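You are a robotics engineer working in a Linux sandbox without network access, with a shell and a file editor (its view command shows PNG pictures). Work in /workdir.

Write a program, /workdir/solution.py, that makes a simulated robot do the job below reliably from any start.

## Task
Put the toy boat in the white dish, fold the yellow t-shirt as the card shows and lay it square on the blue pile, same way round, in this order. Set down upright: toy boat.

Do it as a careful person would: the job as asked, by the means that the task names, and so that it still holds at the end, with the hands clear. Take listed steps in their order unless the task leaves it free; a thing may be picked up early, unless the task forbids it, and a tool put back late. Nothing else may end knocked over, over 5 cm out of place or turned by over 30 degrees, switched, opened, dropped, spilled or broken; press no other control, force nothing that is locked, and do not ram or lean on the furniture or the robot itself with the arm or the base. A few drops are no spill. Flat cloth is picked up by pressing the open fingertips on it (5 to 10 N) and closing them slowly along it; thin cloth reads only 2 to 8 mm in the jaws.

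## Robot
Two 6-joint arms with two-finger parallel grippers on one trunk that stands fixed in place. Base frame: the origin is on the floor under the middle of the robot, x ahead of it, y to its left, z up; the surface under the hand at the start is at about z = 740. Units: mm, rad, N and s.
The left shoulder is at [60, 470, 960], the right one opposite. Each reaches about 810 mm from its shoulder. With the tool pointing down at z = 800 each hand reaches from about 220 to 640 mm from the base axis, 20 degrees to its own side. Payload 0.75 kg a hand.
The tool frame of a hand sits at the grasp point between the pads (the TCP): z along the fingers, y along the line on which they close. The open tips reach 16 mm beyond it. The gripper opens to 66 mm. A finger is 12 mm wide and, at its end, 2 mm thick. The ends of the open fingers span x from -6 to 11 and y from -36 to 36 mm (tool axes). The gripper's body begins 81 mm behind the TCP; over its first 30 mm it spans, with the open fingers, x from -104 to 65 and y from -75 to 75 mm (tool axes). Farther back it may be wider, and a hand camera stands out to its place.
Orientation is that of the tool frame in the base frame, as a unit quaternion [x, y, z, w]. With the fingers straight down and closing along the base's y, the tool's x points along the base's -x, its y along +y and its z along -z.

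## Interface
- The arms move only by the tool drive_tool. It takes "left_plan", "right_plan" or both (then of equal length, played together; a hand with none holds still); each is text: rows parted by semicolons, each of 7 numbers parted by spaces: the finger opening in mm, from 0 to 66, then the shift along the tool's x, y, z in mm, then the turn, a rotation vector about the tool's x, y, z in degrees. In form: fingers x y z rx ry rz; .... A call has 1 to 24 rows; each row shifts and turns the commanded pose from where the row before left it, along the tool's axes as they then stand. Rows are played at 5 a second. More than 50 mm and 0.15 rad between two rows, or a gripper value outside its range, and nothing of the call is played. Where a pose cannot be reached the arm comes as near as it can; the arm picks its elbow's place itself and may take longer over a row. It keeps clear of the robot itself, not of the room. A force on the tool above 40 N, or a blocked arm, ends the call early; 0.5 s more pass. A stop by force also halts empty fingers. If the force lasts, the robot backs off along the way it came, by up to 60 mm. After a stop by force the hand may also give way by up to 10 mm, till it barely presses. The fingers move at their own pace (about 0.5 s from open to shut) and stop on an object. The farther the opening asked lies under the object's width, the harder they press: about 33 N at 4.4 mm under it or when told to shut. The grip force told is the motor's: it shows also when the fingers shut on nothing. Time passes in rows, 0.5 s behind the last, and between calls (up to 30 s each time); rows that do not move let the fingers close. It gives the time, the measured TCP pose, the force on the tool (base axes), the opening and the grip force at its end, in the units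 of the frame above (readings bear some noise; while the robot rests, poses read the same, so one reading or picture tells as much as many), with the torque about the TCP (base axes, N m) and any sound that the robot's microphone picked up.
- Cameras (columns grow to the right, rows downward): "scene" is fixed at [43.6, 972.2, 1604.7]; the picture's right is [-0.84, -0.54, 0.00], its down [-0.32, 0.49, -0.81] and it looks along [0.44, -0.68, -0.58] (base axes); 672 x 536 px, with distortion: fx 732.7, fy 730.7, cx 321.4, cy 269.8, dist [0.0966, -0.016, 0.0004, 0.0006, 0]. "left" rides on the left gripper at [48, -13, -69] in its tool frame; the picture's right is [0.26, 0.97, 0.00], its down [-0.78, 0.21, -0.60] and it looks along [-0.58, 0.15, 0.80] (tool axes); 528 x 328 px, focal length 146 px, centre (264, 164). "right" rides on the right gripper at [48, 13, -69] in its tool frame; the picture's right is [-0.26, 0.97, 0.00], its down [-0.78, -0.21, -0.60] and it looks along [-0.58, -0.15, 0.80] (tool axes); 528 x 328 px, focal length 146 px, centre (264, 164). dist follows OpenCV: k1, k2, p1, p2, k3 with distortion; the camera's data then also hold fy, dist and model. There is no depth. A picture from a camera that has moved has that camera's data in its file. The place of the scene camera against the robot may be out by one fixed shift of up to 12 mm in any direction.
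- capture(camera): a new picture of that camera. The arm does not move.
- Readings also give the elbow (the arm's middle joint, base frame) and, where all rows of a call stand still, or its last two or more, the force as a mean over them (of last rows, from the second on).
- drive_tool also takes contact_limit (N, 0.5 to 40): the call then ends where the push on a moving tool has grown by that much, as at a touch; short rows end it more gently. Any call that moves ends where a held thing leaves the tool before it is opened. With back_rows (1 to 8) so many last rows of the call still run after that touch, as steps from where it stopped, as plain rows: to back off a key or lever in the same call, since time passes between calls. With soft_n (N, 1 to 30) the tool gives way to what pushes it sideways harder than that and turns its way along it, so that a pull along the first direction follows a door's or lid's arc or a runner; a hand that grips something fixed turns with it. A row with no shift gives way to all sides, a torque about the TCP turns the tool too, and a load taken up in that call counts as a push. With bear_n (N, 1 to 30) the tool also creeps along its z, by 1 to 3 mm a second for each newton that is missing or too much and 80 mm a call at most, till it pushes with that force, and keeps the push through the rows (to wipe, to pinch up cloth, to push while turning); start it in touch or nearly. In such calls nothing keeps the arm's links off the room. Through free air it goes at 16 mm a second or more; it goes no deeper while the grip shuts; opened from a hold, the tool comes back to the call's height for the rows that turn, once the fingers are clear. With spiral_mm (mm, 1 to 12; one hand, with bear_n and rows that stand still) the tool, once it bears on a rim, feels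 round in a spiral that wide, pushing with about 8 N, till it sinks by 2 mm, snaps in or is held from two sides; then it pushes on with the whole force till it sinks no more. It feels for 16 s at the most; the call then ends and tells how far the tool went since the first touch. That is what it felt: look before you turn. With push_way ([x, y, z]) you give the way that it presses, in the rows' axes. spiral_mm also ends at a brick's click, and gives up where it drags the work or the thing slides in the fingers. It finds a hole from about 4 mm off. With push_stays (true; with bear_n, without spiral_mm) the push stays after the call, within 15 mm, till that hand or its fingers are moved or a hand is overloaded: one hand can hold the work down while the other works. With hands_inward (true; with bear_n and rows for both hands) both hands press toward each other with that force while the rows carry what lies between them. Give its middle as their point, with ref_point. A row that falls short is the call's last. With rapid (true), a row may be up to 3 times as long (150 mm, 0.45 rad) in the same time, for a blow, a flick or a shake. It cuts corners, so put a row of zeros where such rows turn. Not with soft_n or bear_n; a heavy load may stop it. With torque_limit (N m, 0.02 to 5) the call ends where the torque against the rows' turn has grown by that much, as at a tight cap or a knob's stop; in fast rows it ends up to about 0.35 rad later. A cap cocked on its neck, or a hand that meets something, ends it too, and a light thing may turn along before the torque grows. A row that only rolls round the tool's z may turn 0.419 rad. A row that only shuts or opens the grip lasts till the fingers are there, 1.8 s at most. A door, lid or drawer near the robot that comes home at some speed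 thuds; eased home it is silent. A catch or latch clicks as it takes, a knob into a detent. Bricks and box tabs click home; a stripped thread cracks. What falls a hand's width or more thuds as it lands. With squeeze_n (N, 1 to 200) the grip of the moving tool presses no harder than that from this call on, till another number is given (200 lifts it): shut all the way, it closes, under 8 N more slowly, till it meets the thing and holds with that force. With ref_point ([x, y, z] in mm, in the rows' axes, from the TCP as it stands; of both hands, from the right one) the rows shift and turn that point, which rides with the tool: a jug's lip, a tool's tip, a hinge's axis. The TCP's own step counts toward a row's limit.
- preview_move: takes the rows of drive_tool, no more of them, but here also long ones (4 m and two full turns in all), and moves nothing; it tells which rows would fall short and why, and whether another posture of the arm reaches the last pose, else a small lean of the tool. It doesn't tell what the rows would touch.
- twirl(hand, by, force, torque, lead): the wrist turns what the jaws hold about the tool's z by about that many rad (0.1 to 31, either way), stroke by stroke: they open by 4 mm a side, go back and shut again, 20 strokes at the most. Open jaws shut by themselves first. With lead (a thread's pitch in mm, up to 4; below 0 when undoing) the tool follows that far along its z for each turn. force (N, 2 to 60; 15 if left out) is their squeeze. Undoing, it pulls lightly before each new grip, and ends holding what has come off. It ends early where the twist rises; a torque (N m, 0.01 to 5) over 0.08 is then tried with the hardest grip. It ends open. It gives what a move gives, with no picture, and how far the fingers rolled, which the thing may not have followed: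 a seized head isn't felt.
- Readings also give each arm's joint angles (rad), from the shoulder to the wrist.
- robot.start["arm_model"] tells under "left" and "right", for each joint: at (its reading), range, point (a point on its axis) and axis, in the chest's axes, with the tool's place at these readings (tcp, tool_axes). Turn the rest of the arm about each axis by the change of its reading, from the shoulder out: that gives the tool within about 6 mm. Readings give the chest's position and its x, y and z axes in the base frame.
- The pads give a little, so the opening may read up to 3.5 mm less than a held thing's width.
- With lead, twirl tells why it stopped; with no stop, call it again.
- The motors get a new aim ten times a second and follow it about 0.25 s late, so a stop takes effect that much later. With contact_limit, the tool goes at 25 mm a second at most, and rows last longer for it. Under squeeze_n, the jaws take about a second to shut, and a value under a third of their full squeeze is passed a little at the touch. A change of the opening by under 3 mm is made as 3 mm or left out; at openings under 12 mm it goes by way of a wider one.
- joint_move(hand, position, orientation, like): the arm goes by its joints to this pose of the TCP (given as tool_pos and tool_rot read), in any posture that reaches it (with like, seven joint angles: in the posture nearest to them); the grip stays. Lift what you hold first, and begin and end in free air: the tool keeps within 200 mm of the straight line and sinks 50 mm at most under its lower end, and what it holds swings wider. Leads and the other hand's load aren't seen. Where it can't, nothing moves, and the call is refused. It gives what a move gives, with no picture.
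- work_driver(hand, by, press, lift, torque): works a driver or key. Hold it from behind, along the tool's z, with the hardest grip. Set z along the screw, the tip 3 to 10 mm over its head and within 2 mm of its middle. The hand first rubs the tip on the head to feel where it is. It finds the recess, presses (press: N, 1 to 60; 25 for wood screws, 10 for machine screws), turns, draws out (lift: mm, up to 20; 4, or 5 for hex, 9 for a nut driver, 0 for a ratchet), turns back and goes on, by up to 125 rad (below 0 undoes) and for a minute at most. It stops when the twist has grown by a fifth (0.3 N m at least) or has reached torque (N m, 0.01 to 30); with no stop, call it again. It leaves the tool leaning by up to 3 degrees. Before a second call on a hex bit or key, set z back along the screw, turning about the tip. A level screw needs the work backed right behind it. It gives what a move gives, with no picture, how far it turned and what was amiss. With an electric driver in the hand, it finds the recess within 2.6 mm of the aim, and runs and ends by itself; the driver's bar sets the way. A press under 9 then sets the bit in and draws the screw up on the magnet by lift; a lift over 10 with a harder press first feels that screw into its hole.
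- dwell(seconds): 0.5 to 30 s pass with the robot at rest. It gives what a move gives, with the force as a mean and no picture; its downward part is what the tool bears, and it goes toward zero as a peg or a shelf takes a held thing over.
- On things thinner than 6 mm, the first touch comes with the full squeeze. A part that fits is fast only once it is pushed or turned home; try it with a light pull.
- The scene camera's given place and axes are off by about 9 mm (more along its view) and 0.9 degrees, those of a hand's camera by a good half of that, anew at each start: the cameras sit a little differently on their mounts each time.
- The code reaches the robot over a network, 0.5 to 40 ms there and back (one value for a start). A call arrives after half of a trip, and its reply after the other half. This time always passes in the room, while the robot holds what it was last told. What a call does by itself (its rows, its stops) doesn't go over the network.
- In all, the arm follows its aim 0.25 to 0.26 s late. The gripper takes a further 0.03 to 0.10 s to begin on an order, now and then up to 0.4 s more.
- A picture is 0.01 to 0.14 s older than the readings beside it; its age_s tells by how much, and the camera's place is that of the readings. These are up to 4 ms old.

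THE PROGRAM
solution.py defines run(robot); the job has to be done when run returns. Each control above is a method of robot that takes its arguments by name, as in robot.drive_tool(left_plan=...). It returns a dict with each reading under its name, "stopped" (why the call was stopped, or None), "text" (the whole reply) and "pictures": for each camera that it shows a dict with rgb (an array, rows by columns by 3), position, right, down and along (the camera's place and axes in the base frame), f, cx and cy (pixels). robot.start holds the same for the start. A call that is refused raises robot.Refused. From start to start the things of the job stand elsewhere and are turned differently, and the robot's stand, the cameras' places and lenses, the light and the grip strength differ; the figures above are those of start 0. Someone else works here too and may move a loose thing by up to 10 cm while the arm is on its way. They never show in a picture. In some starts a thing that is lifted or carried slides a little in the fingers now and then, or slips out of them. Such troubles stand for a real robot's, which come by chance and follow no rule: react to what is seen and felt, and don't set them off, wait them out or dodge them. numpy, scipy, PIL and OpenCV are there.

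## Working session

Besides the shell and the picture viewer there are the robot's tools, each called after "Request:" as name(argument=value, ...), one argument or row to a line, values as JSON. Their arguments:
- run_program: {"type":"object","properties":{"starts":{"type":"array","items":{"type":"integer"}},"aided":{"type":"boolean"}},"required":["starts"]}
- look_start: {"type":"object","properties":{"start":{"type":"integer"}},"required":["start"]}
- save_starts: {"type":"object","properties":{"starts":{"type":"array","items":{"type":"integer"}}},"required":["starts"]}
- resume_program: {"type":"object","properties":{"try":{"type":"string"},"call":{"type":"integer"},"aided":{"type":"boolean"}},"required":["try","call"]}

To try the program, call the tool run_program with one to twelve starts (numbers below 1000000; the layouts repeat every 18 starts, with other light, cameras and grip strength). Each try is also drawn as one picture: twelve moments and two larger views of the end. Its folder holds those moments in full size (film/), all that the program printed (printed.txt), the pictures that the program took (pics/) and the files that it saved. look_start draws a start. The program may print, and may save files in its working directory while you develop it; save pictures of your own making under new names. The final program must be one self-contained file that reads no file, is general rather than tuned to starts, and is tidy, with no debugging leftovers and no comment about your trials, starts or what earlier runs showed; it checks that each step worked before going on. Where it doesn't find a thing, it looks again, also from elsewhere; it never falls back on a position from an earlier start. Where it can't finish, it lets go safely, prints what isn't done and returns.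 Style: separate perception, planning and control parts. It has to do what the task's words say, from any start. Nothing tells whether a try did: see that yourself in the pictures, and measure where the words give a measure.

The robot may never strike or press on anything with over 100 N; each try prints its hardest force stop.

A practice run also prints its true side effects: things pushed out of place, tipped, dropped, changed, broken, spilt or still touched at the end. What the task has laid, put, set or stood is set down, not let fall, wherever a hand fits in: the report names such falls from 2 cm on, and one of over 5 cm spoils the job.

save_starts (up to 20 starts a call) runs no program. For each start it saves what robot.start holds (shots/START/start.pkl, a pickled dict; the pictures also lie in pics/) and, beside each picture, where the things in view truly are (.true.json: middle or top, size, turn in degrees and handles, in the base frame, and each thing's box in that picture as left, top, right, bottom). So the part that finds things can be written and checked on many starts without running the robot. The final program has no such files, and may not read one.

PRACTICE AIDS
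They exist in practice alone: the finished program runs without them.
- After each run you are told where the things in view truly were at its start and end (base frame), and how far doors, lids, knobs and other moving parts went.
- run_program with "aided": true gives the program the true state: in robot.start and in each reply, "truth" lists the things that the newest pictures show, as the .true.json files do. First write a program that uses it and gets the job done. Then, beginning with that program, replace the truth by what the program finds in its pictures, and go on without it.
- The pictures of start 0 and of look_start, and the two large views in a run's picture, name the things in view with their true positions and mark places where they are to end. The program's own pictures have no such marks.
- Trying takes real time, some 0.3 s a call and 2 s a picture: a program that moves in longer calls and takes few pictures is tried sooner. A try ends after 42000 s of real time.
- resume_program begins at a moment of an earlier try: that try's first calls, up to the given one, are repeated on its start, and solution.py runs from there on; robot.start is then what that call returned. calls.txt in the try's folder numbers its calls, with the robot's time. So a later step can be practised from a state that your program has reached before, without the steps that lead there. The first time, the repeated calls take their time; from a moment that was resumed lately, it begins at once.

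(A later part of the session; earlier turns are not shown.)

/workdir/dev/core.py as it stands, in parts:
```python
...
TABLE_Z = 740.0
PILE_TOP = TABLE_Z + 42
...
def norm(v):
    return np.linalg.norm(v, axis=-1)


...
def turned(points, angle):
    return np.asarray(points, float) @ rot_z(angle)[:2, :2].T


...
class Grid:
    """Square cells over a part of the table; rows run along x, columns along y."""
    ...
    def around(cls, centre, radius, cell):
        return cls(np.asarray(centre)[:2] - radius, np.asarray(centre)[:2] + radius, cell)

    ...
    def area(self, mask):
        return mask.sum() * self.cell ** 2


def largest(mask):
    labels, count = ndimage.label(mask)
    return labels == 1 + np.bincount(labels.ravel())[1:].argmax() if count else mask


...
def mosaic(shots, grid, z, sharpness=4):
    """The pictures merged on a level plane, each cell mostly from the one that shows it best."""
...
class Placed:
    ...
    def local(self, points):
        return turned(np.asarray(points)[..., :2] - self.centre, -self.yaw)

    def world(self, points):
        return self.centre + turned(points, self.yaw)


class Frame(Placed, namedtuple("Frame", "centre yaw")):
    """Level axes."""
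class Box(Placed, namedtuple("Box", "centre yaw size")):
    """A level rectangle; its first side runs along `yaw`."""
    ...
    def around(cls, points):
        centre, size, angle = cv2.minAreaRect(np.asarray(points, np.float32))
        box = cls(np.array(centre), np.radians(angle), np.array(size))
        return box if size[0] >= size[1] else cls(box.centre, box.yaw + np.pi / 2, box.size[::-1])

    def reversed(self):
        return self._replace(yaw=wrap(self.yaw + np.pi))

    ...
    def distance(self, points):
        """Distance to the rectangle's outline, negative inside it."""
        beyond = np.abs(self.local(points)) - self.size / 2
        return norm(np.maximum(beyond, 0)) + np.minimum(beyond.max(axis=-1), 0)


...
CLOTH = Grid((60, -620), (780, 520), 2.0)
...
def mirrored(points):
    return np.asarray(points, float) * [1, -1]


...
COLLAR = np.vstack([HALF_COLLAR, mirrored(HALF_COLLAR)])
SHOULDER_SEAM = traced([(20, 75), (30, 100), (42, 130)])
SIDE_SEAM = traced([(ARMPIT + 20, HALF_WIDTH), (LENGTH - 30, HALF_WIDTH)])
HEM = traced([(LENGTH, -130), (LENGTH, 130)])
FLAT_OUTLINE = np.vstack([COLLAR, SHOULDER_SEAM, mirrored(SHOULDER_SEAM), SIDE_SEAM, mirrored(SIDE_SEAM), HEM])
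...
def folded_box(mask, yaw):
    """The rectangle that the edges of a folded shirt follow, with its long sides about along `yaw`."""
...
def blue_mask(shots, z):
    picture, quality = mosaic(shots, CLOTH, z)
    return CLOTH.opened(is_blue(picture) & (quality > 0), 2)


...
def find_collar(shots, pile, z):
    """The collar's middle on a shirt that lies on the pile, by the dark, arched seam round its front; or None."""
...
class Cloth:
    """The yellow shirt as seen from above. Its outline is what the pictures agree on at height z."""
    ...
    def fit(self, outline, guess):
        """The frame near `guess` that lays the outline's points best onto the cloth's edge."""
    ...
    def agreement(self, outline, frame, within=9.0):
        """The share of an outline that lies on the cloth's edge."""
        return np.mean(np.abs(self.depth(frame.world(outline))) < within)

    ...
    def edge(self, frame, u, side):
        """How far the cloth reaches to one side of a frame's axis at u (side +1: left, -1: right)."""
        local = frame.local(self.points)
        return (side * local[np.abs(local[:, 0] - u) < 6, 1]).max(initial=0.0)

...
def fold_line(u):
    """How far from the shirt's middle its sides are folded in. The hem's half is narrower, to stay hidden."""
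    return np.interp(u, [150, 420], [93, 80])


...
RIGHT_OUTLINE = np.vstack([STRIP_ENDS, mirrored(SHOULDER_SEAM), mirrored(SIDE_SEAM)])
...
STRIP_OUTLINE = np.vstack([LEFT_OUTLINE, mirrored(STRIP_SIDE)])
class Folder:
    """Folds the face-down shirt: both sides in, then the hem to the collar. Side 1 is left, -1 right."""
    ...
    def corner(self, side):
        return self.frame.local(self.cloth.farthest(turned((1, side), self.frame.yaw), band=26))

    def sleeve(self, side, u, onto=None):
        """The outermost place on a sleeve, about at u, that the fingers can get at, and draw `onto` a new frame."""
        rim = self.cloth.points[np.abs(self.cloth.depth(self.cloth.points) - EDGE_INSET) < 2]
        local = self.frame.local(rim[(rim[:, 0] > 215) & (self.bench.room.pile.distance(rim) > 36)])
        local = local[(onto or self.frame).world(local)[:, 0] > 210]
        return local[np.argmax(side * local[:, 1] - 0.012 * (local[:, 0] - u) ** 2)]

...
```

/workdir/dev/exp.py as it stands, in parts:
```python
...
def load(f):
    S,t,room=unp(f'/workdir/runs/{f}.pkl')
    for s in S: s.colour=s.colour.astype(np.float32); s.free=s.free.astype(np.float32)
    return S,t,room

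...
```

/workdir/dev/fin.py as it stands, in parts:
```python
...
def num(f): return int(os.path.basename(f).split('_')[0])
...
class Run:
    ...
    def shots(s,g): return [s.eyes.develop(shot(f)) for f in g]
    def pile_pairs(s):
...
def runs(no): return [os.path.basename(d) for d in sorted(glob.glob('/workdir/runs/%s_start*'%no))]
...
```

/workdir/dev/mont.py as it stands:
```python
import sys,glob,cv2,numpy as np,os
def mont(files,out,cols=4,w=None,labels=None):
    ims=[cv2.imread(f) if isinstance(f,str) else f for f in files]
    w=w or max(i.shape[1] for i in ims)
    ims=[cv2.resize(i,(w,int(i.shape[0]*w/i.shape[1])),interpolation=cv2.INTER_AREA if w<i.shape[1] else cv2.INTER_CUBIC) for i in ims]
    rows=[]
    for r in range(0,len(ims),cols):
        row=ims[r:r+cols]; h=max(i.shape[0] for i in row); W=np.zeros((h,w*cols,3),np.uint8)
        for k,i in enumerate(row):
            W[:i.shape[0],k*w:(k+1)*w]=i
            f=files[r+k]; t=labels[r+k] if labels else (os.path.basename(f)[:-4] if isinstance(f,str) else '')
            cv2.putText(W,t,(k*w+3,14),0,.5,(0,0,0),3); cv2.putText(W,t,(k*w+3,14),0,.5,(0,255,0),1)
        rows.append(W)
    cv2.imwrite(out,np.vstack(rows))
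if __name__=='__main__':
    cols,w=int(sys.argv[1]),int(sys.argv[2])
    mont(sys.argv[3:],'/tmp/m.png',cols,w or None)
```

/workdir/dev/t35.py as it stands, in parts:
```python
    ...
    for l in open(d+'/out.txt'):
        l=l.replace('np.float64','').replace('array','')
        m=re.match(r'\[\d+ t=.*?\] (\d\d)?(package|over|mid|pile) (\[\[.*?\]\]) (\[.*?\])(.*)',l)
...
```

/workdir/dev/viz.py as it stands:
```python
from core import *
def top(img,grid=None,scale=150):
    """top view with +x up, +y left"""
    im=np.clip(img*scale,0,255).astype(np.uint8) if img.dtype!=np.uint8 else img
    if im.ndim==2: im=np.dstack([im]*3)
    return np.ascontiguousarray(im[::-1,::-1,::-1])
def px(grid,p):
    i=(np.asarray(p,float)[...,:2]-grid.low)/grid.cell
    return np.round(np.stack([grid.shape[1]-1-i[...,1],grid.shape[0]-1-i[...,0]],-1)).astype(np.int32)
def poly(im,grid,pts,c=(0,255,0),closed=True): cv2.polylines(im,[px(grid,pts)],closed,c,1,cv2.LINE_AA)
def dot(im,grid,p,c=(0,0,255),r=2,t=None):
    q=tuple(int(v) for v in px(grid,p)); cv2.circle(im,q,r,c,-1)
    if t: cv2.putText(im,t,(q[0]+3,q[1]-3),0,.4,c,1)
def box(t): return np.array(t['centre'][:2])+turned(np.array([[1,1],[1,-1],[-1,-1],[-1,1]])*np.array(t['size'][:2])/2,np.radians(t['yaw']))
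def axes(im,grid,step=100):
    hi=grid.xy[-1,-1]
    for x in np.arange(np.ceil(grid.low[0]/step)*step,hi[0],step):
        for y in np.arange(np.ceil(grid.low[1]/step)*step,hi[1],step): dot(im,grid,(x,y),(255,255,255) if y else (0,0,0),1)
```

View /tmp/m1.png

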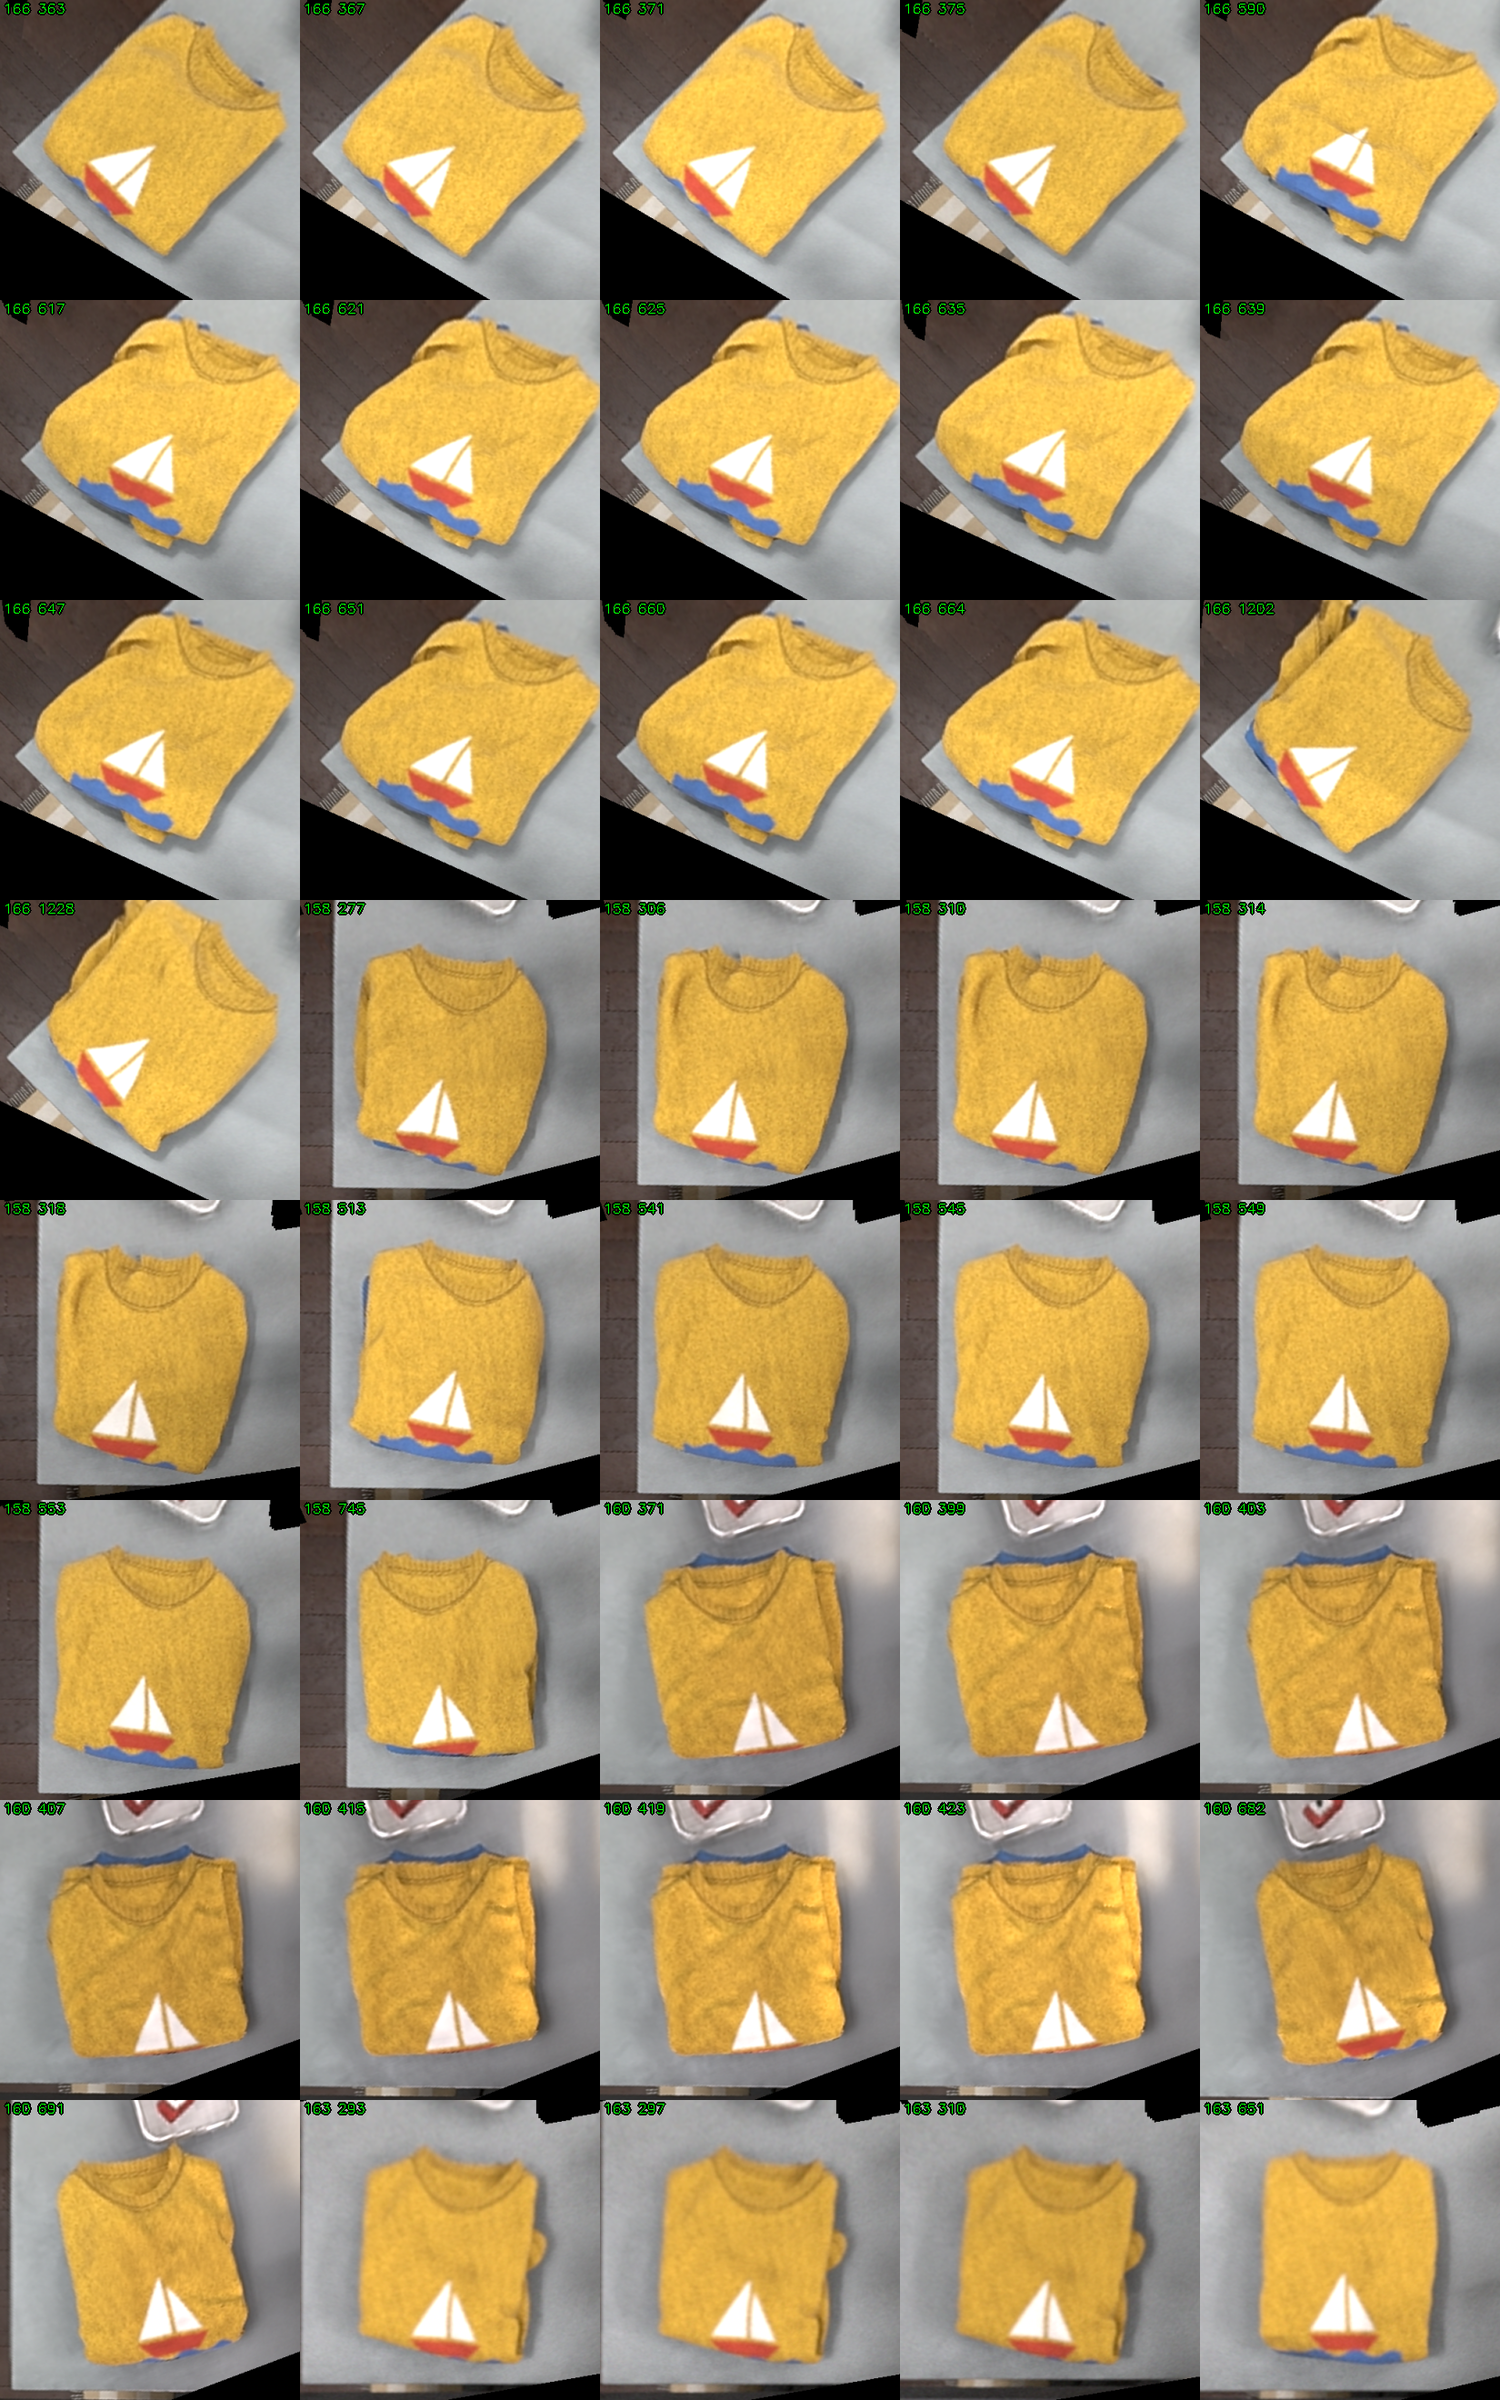

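View /tmp/m.png

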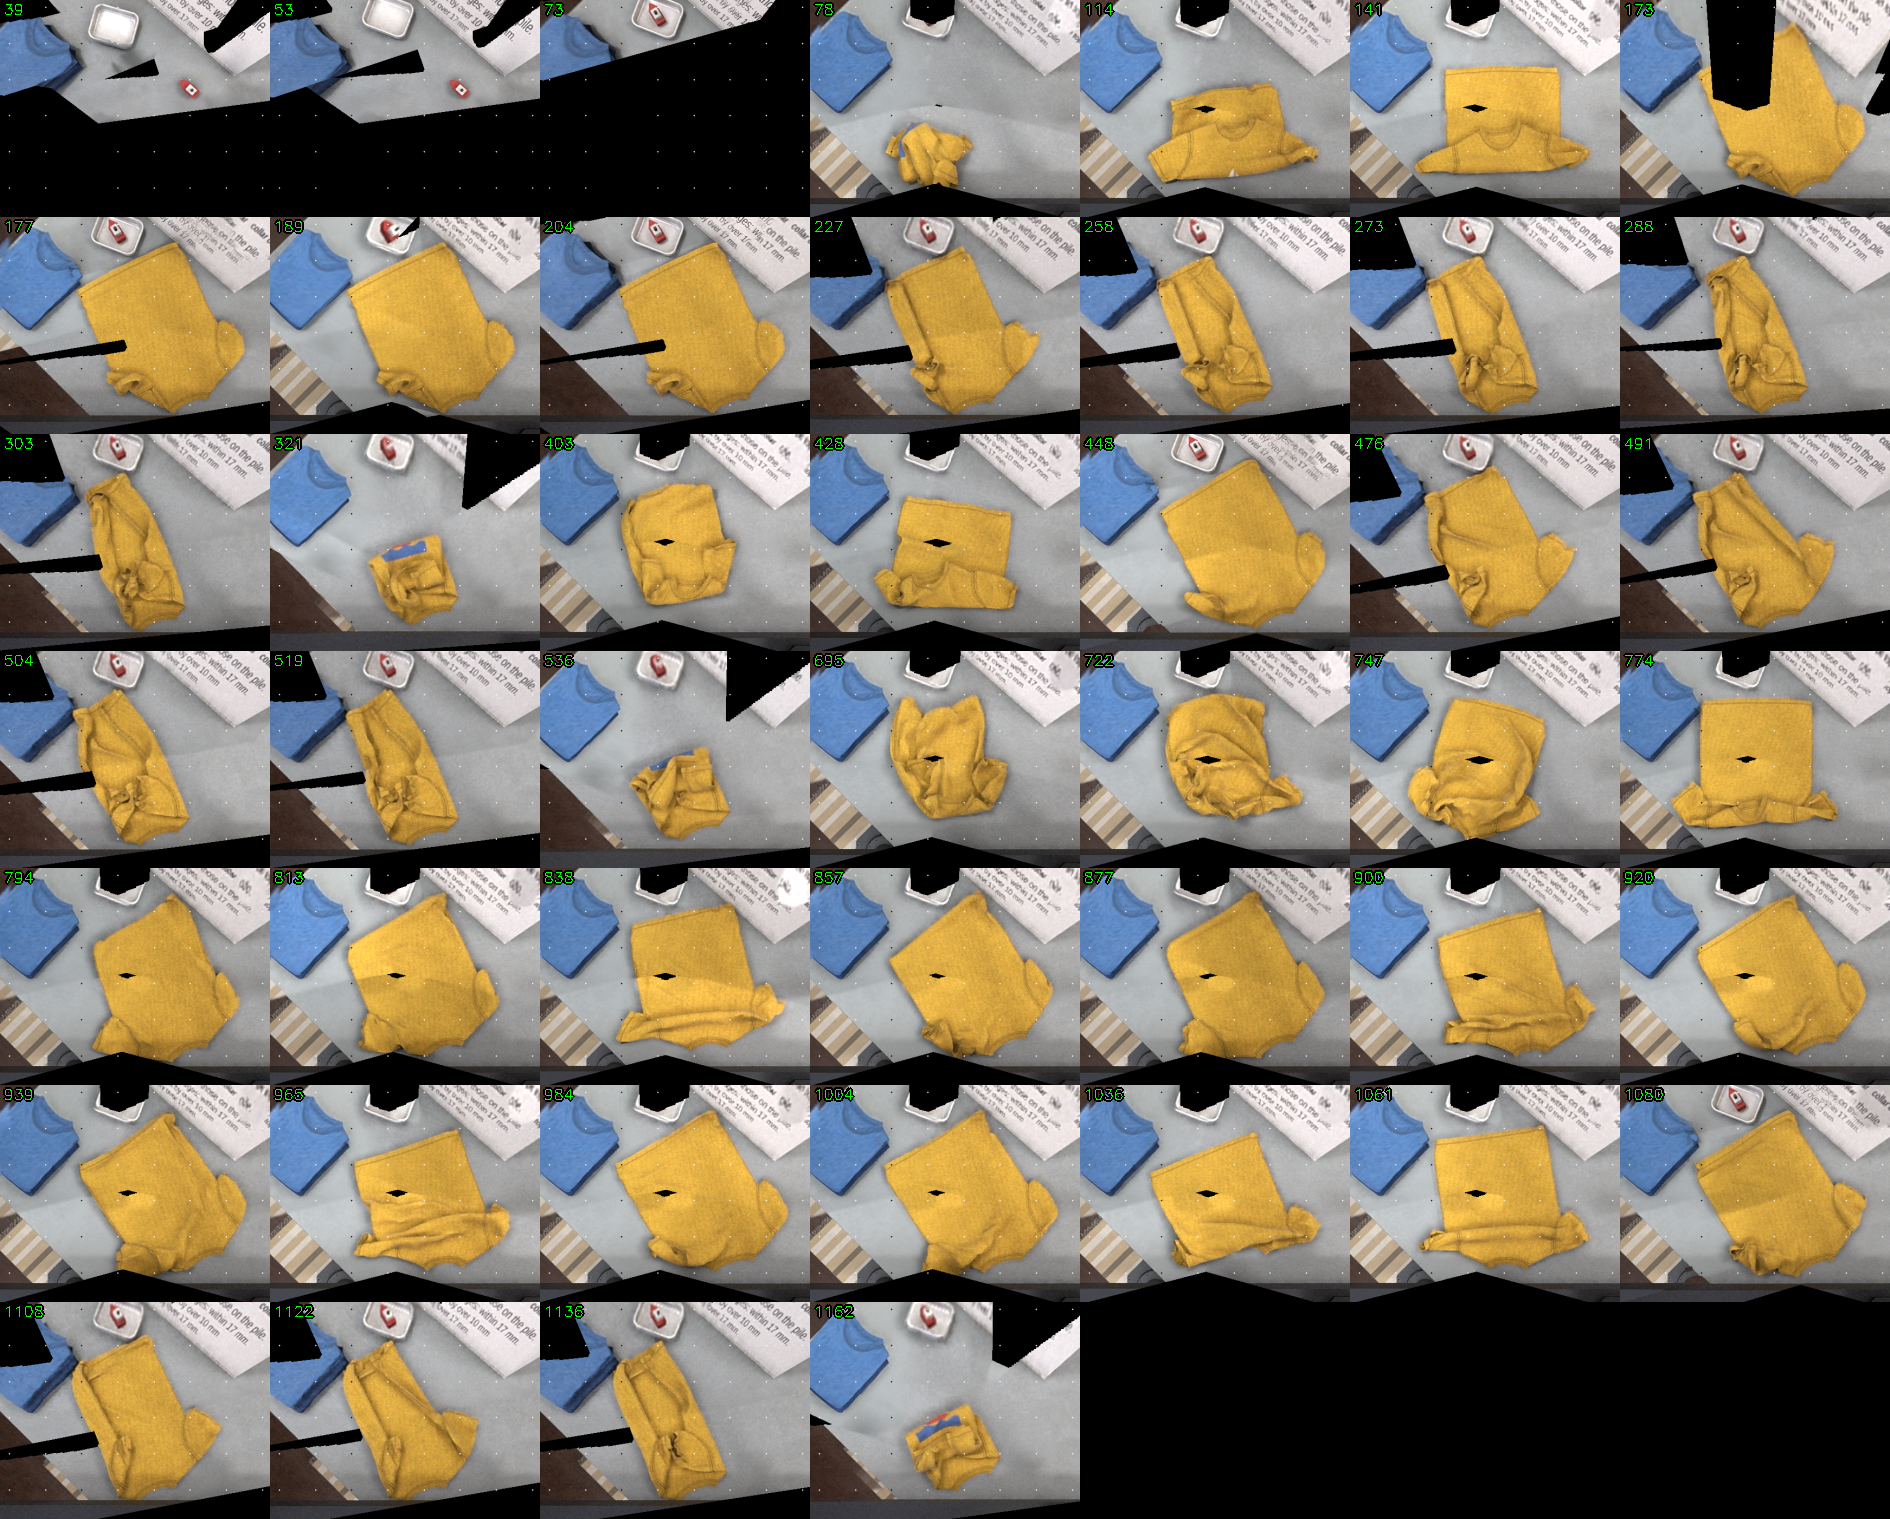

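```bash
cd /workdir/dev && cat > t90.py <<'E'
from fin import *
# for every attempt: strip, package and first pile view, each turned upright
def upright(S,c,yaw,z,ulo,uhi,hv=150,cell=1.1):
    class G: pass
    g=Grid((ulo,-hv),(uhi,hv),cell); g.xy=c+turned(g.xy,yaw); return top(mosaic(S,g,z)[0],scale=170)
out=[]
for d in runs('037')+runs('041'):
    r=Run(d); T=[g for g in r.groups if sum('right' in f for f in g)>1]; P=r.pile_pairs()
    for k,g in enumerate(T):
        if k<3 or len(g)<4 or not('right' in g[0] and 'right' in g[1] and 'left' in g[2] and 'left' in g[3]): continue
        try: S=r.shots(g[:2]); cl=Cloth(S,r.room,TABLE_Z+16)
        except Mishap: continue
        if CLOTH.area(cl.mask)>52000: continue
        S0=r.shots(T[k-1][-2:]); c0=Cloth(S0,r.room,TABLE_Z+10); b=Box.around(c0.points); b=b if np.cos(b.yaw)>0 else b.reversed(); fr=c0.fit(STRIP_OUTLINE,Frame(b.world((-216,0)),b.yaw))
        pile=None; S2=None
        for p in P:
            if not num(g[0])<num(p[0])<num(g[0])+110: continue
            s=r.shots(p); bm=largest(blue_mask(s,PILE_TOP-6))
            if CLOTH.area(bm)>30000: pile=folded_box(bm,r.room.pile.yaw)
            elif pile is not None: S2=s; break
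        if S2 is None: continue
        c2=Cloth(S2,r.room._replace(pile=pile),PILE_TOP+16)
        out.append(dict(name=d[-3:]+'.%d'%num(g[0]),frame=fr,pile=pile,m0=c0.mask,m1=cl.mask,m2=c2.mask,collar=find_collar(S2,pile,798),i0=upright(S0,fr.centre,fr.yaw,750,-20,460),i1=upright(S,fr.centre,fr.yaw,760,-20,260),i2=upright(S2,pile.centre,pile.yaw,798,-140,140)))
pickle.dump(out,open('att.pkl','wb')); print([o['name'] for o in out])
E
python3 t90.py; cat > t91.py <<'E'
from fin import *
D=pickle.load(open('att.pkl','rb')); D=[o for o in D if o['name'][:3] in sys.argv[1:]]
mont([np.vstack([o['i0'],o['i1'],o['i2']]) for o in D],'/tmp/m.png',7,None,[o['name'] for o in D])
E
python3 t91.py 145 149 157 161 163 160 151 153 146
```

```text
['144.223', '145.222', '146.233', '147.262', '148.216', '148.624', '148.1013', '148.1603', '149.228', '150.223', '151.242', '151.501', '152.255', '153.235', '153.533', '154.223', '154.506', '155.248', '155.806', '156.225', '157.224', '158.234', '158.470', '158.704', '160.318', '160.631', '161.432', '162.266', '163.237', '163.602', '165.236', '166.321', '166.536', '166.1162', '167.225']
```

View /tmp/m.png

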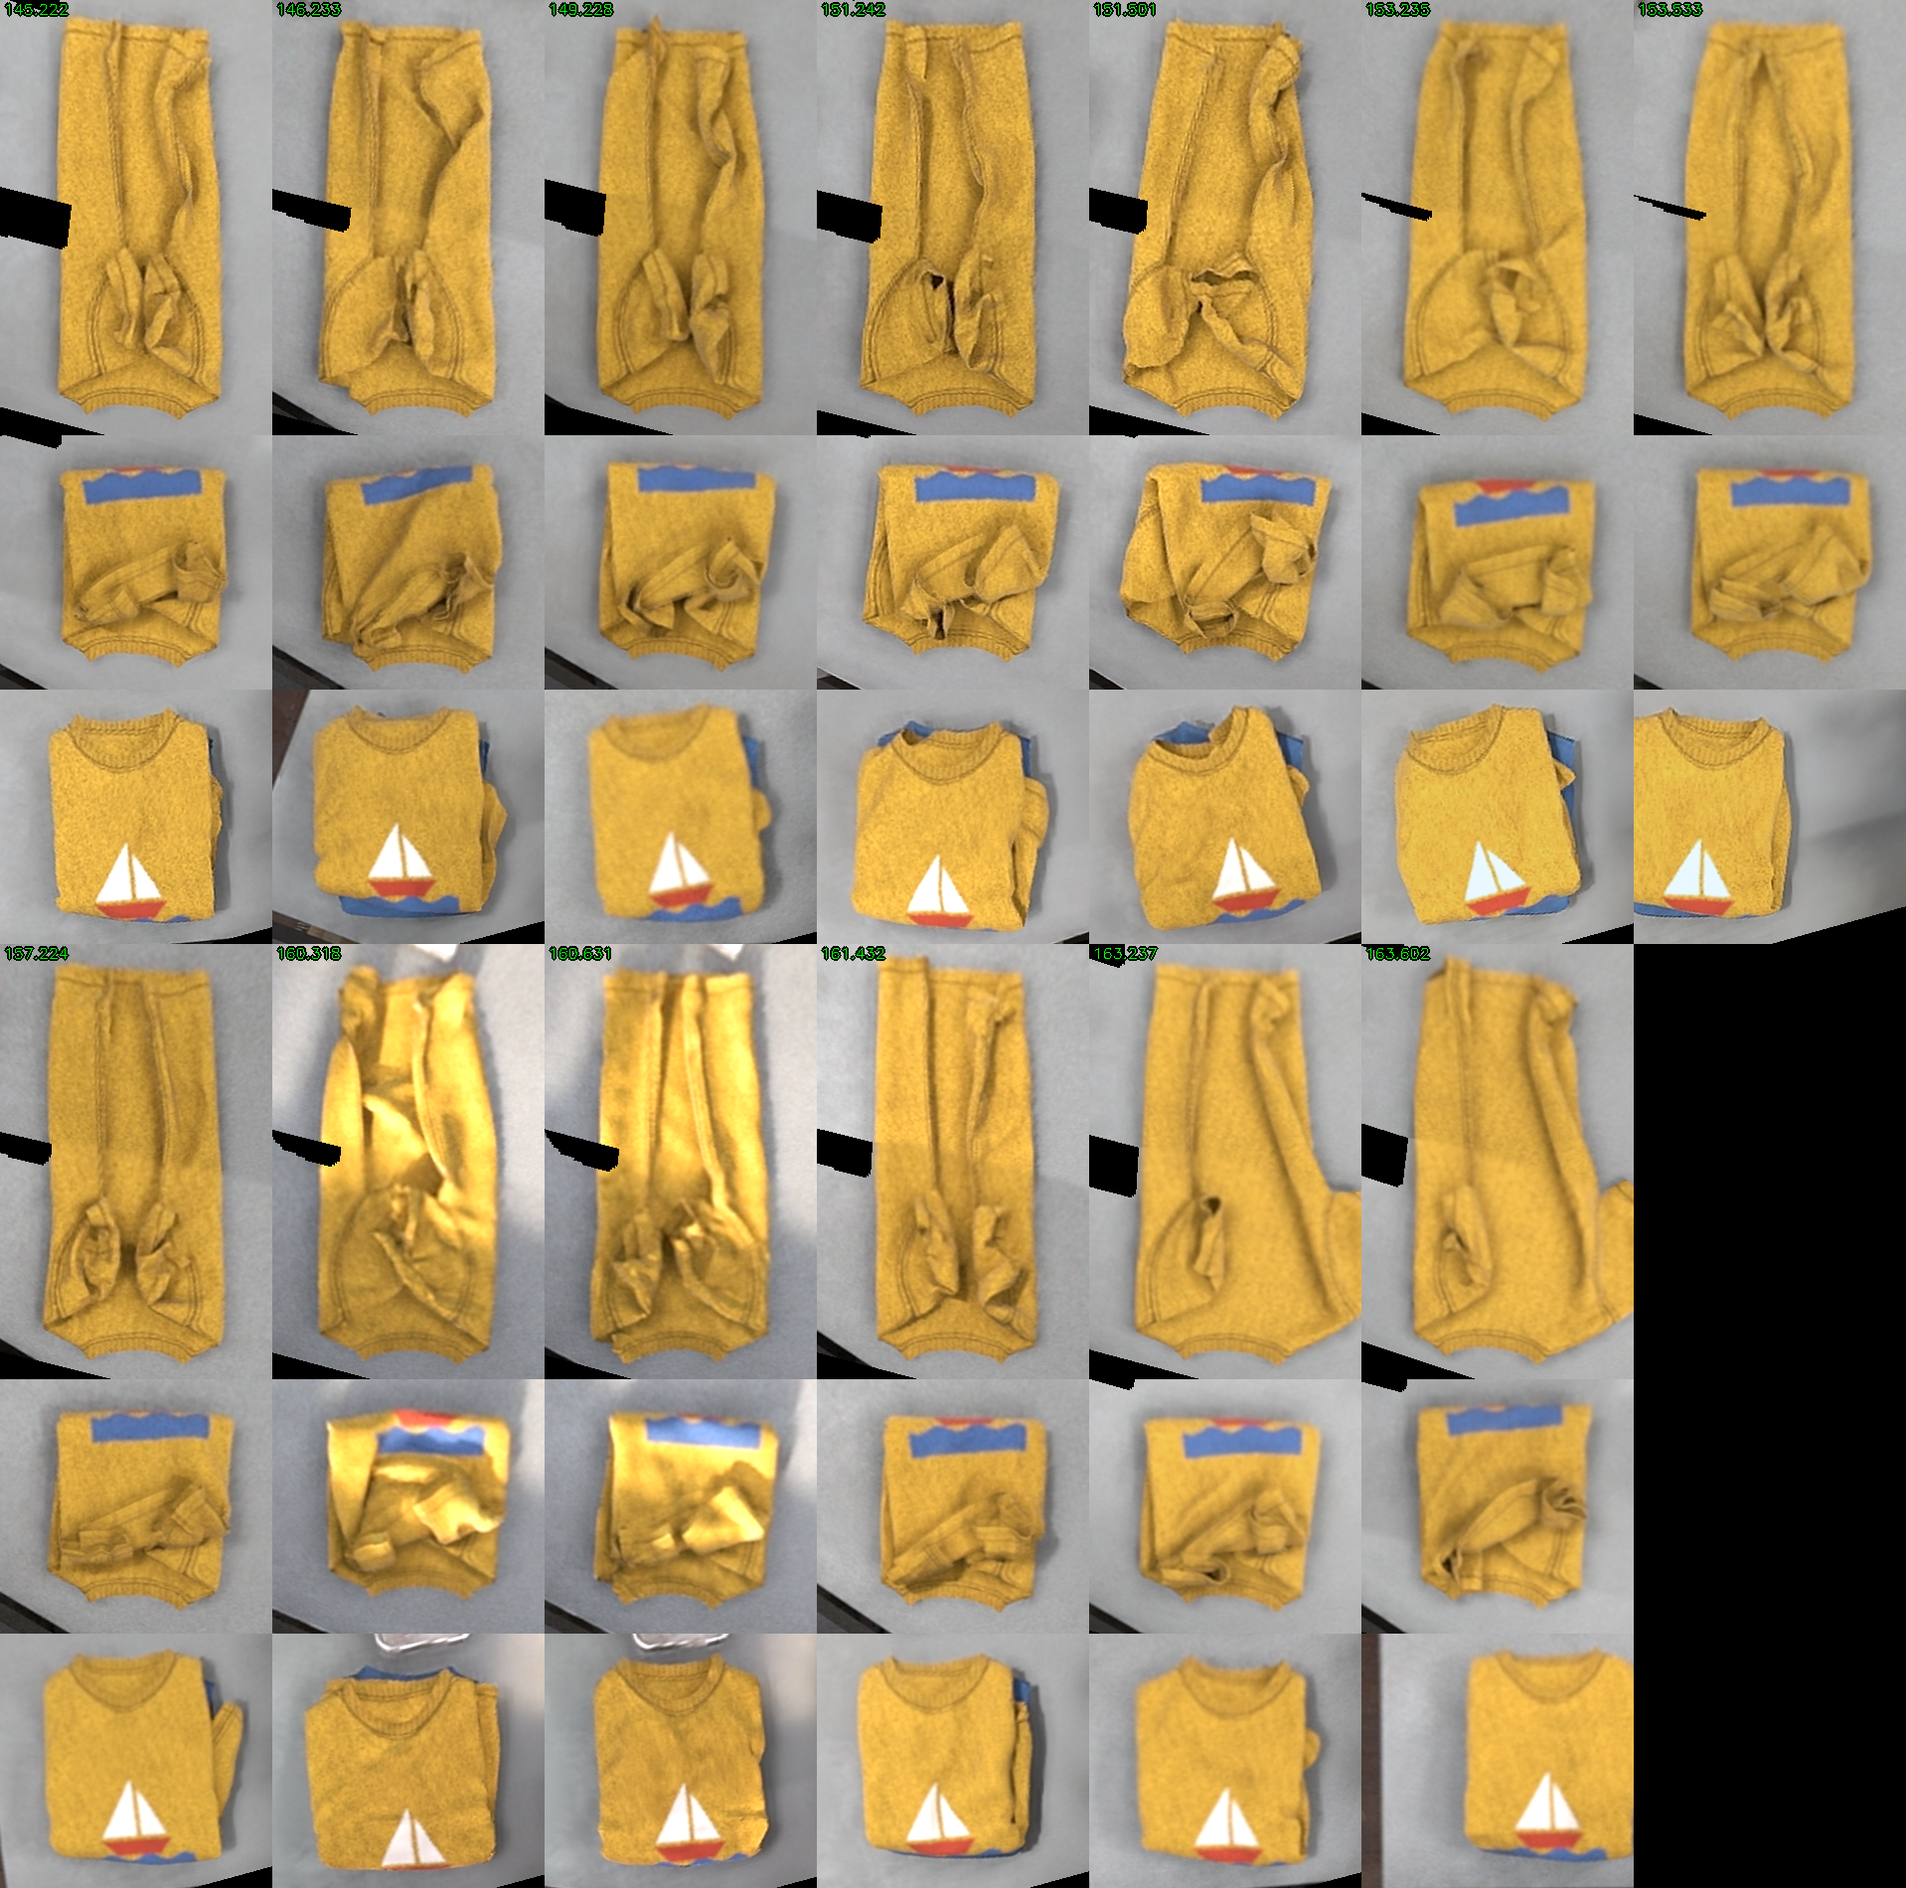

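```bash
cd /workdir/dev && cat > t92.py <<'E'
from fin import *
import io,contextlib
np.set_printoptions(precision=0,suppress=True,linewidth=220)
def quiet(f,*a):
    with contextlib.redirect_stdout(io.StringIO()): return f(*a)
for d in runs('037')+runs('041'):
    r=Run(d); T=[g for g in r.groups if sum('right' in f for f in g)>1]; flat=quiet(plan_flat_lay,r.room); prev=None
    for g in T:
        two=[f for f in g if 'right' in f][-2:]
        if num(g[0])<90: continue
        try: cl=Cloth(r.shots(g[-4:] if 'left' in g[-2] else g[-2:]),r.room,TABLE_Z+8)
        except Mishap: prev=None; continue
        w=cl.fit(FLAT_OUTLINE,flat); a=cl.agreement(FLAT_OUTLINE,w)
        if prev is not None and 'left' not in g[-2] and len(g)==2:
            f=cl.fit(RIGHT_OUTLINE,prev[0]); print(d[-3:],int(d[-3:])%18,num(g[0]),'pull',prev[1],'high',int(prev[2]),'sl',prev[3],'got',prev[0].local(f.world([(100,0),(400,0)]))[:,1],'edge',np.array([cl.edge(f,u,1)-fold_line(u) for u in range(60,420,50)]))
        prev=None
        if CLOTH.area(cl.mask)>125000 and a>0.6:
            if 'left' in g[-2]:
                if int(d[-3:])%18==4: print('    ',num(g[0]),'agree %.2f'%a,norm(w.world([(0,0),(432,0)])-flat.world([(0,0),(432,0)])),flat.local(w.centre),[round(cl.agreement(o,w),1) for o in (COLLAR,SHOULDER_SEAM,mirrored(SHOULDER_SEAM),SIDE_SEAM,mirrored(SIDE_SEAM),HEM)])
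                continue
            class B: room=r.room
            F=Folder(B,None,w); F.cloth=cl; st=quiet(plan_strip,r.room,w,F.sleeve(1,130)); pts=[F.sleeve(1,130,st),F.corner(1)]
            prev=(st,w.local(st.world([(100,0),(400,0)]))[:,1],min(t.distance(st.world(p-(0,6))) for t in (r.room.pile,r.room.dish) for p in pts)<26,pts[0])
E
python3 t92.py 2>&1 | sed 's/np.float64//g'
```

```text
144 0 189 pull [102.  91.] high 0 sl [107. 231.] got [22. 74.] edge [-13. -30. -46. -52. -54. -60. -70. -80.]
145 1 173 pull [102.  91.] high 0 sl [105. 232.] got [2. 0.] edge [-14. -13. -13. -13.   1.   5.   7.  10.]
146 2 183 pull [108. 119.] high 0 sl [118. 211.] got [-2. -1.] edge [ 17.  12.   6. -19.   6.   1.  -3. -14.]
147 3 214 pull [54. 96.] high 1 sl [129. 219.] got [48. 37.] edge [-16. -18. -21. -25. -11. -11. -12. -22.]
     531 agree 0.90 [82. 37.] [40. 72.] [(1.0), (0.7), (1.0), (1.0), (1.0), (0.6)]
148 4 579 pull [95. 63.] high 1 sl [120. 189.] got [-28. -11.] edge [ -2. -13. -15. -13.  -9.  -9. -10. -17.]
148 4 944 pull [90. 58.] high 1 sl [151. 174.] got [23. 87.] edge [-14.  -7.   6.  17.  24.  17.   8.  -1.]
148 4 1558 pull [85. 53.] high 1 sl [138. 191.] got [16. 28.] edge [-19. -23. -23. -18. -13. -11. -12. -20.]
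149 5 179 pull [102.  91.] high 0 sl [106. 226.] got [-9.  3.] edge [ 6.  4. -0.  0.  1. -1. -5. -6.]
151 7 209 pull [100. 100.] high 0 sl [107. 228.] got [32. 74.] edge [-17. -30. -46. -53. -58. -68. -77. -80.]
151 7 440 pull [105. 105.] high 0 sl [114. 201.] got [-24.   3.] edge [36. 25. 19.  7. 15.  9.  4. -3.]
152 8 196 pull [100. 100.] high 0 sl [110. 229.] got [35. 81.] edge [-13. -27. -47. -67. -62. -73. -83. -80.]
153 9 186 pull [95. 95.] high 0 sl [111. 231.] got [ -9. -14.] edge [ 11.   8.   4.   0.   7.   4.   1. -11.]
153 9 488 pull [105. 105.] high 0 sl [130. 202.] got [-17.  -8.] edge [12. 11.  8. -3. 14. 12.  6. -6.]
154 10 189 pull [102.  91.] high 0 sl [105. 227.] got [31. 80.] edge [-51. -62. -66. -72. -75. -79. -83. -80.]
154 10 460 pull [105. 105.] high 0 sl [119. 178.] got [-0. -4.] edge [ 8.  3.  0. -2.  9. 14. 16. 14.]
155 11 199 pull [82. 71.] high 0 sl [116. 226.] got [ 9. 14.] edge [ 10.   0. -13.  -8.  -9. -11. -18. -20.]
155 11 761 pull [92. 81.] high 0 sl [114. 221.] got [5. 6.] edge [ -5.  -7.  -9.  -8.  -7.  -8. -10. -12.]
156 12 176 pull [105. 105.] high 0 sl [140. 195.] got [ 5. -6.] edge [  5.   3.  -1.  -1.  -2.   2.  -6. -11.]
157 13 175 pull [105. 105.] high 0 sl [132. 193.] got [-4.  1.] edge [ 8.  3. -0.  3.  9. 13. 15. 15.]
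158 14 200 pull [80. 80.] high 1 sl [115. 227.] got [68. 97.] edge [-48. -55. -62. -65. -68. -75. -83. -80.]
158 14 424 pull [100. 100.] high 1 sl [105. 233.] got [16. 14.] edge [11.  1. -8. -6.  1.  0.  1. -4.]
158 14 659 pull [80. 80.] high 0 sl [124. 235.] got [17.  9.] edge [-13.  -8.  -6.  -3.   5.   9.  14.  14.]
160 16 260 pull [103. 114.] high 1 sl [120. 229.] got [ -6. -14.] edge [ 15.  12.   8.   5.   6.   1. -13. -16.]
160 16 600 pull [108. 119.] high 1 sl [121. 173.] got [38. 81.] edge [-27. -36. -51. -57. -65. -71. -81. -80.]
163 1 188 pull [105. 105.] high 0 sl [118. 215.] got [ 0. -5.] edge [ 8.  7.  4.  7.  9. 11. 11. 10.]
163 1 556 pull [105. 105.] high 0 sl [116. 190.] got [-5. -7.] edge [-8. -6. -3.  2.  9. 11.  9.  7.]
164 2 204 pull [105. 105.] high 0 sl [110. 230.] got [37. 71.] edge [-49. -53. -61. -63. -65. -68. -73. -78.]
164 2 430 pull [105. 105.] high 0 sl [109. 219.] got [-15. -22.] edge [21. 19. 13. 12. 17. 19. 16. 12.]
165 3 187 pull [ 57. 109.] high 1 sl [132. 202.] got [50. 23.] edge [  2.  -2.  -6.  -6.  -4.  -6.  -8. -13.]
     189 agree 0.95 [51. 21.] [23. 45.] [(1.0), (0.1), (1.0), (1.0), (1.0), (1.0)]
166 4 227 pull [98. 77.] high 1 sl [157. 170.] got [-32. -17.] edge [ 7. 19. 32. 12. 17. 19. 18. 15.]
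166 4 476 pull [98. 77.] high 1 sl [157. 195.] got [-17.   0.] edge [ 19.  20.  22.  16.  30.  28.   7. -10.]
     877 agree 0.72 [41. 32.] [33. 24.] [(1.0), (1.0), (1.0), (0.8), (1.0), (0.0)]
     939 agree 0.60 [28. 31.] [ 23. -17.] [(0.6), (0.3), (1.0), (0.9), (0.9), (0.2)]
     984 agree 0.70 [21. 20.] [14. 16.] [(0.1), (0.0), (1.0), (1.0), (1.0), (1.0)]
     1004 agree 0.61 [18. 29.] [17.  5.] [(0.2), (0.0), (1.0), (1.0), (1.0), (0.5)]
166 4 1108 pull [103.  82.] high 1 sl [163. 180.] got [ -8. -21.] edge [10.  8.  3.  1. 10. 12. 11. -6.]
```

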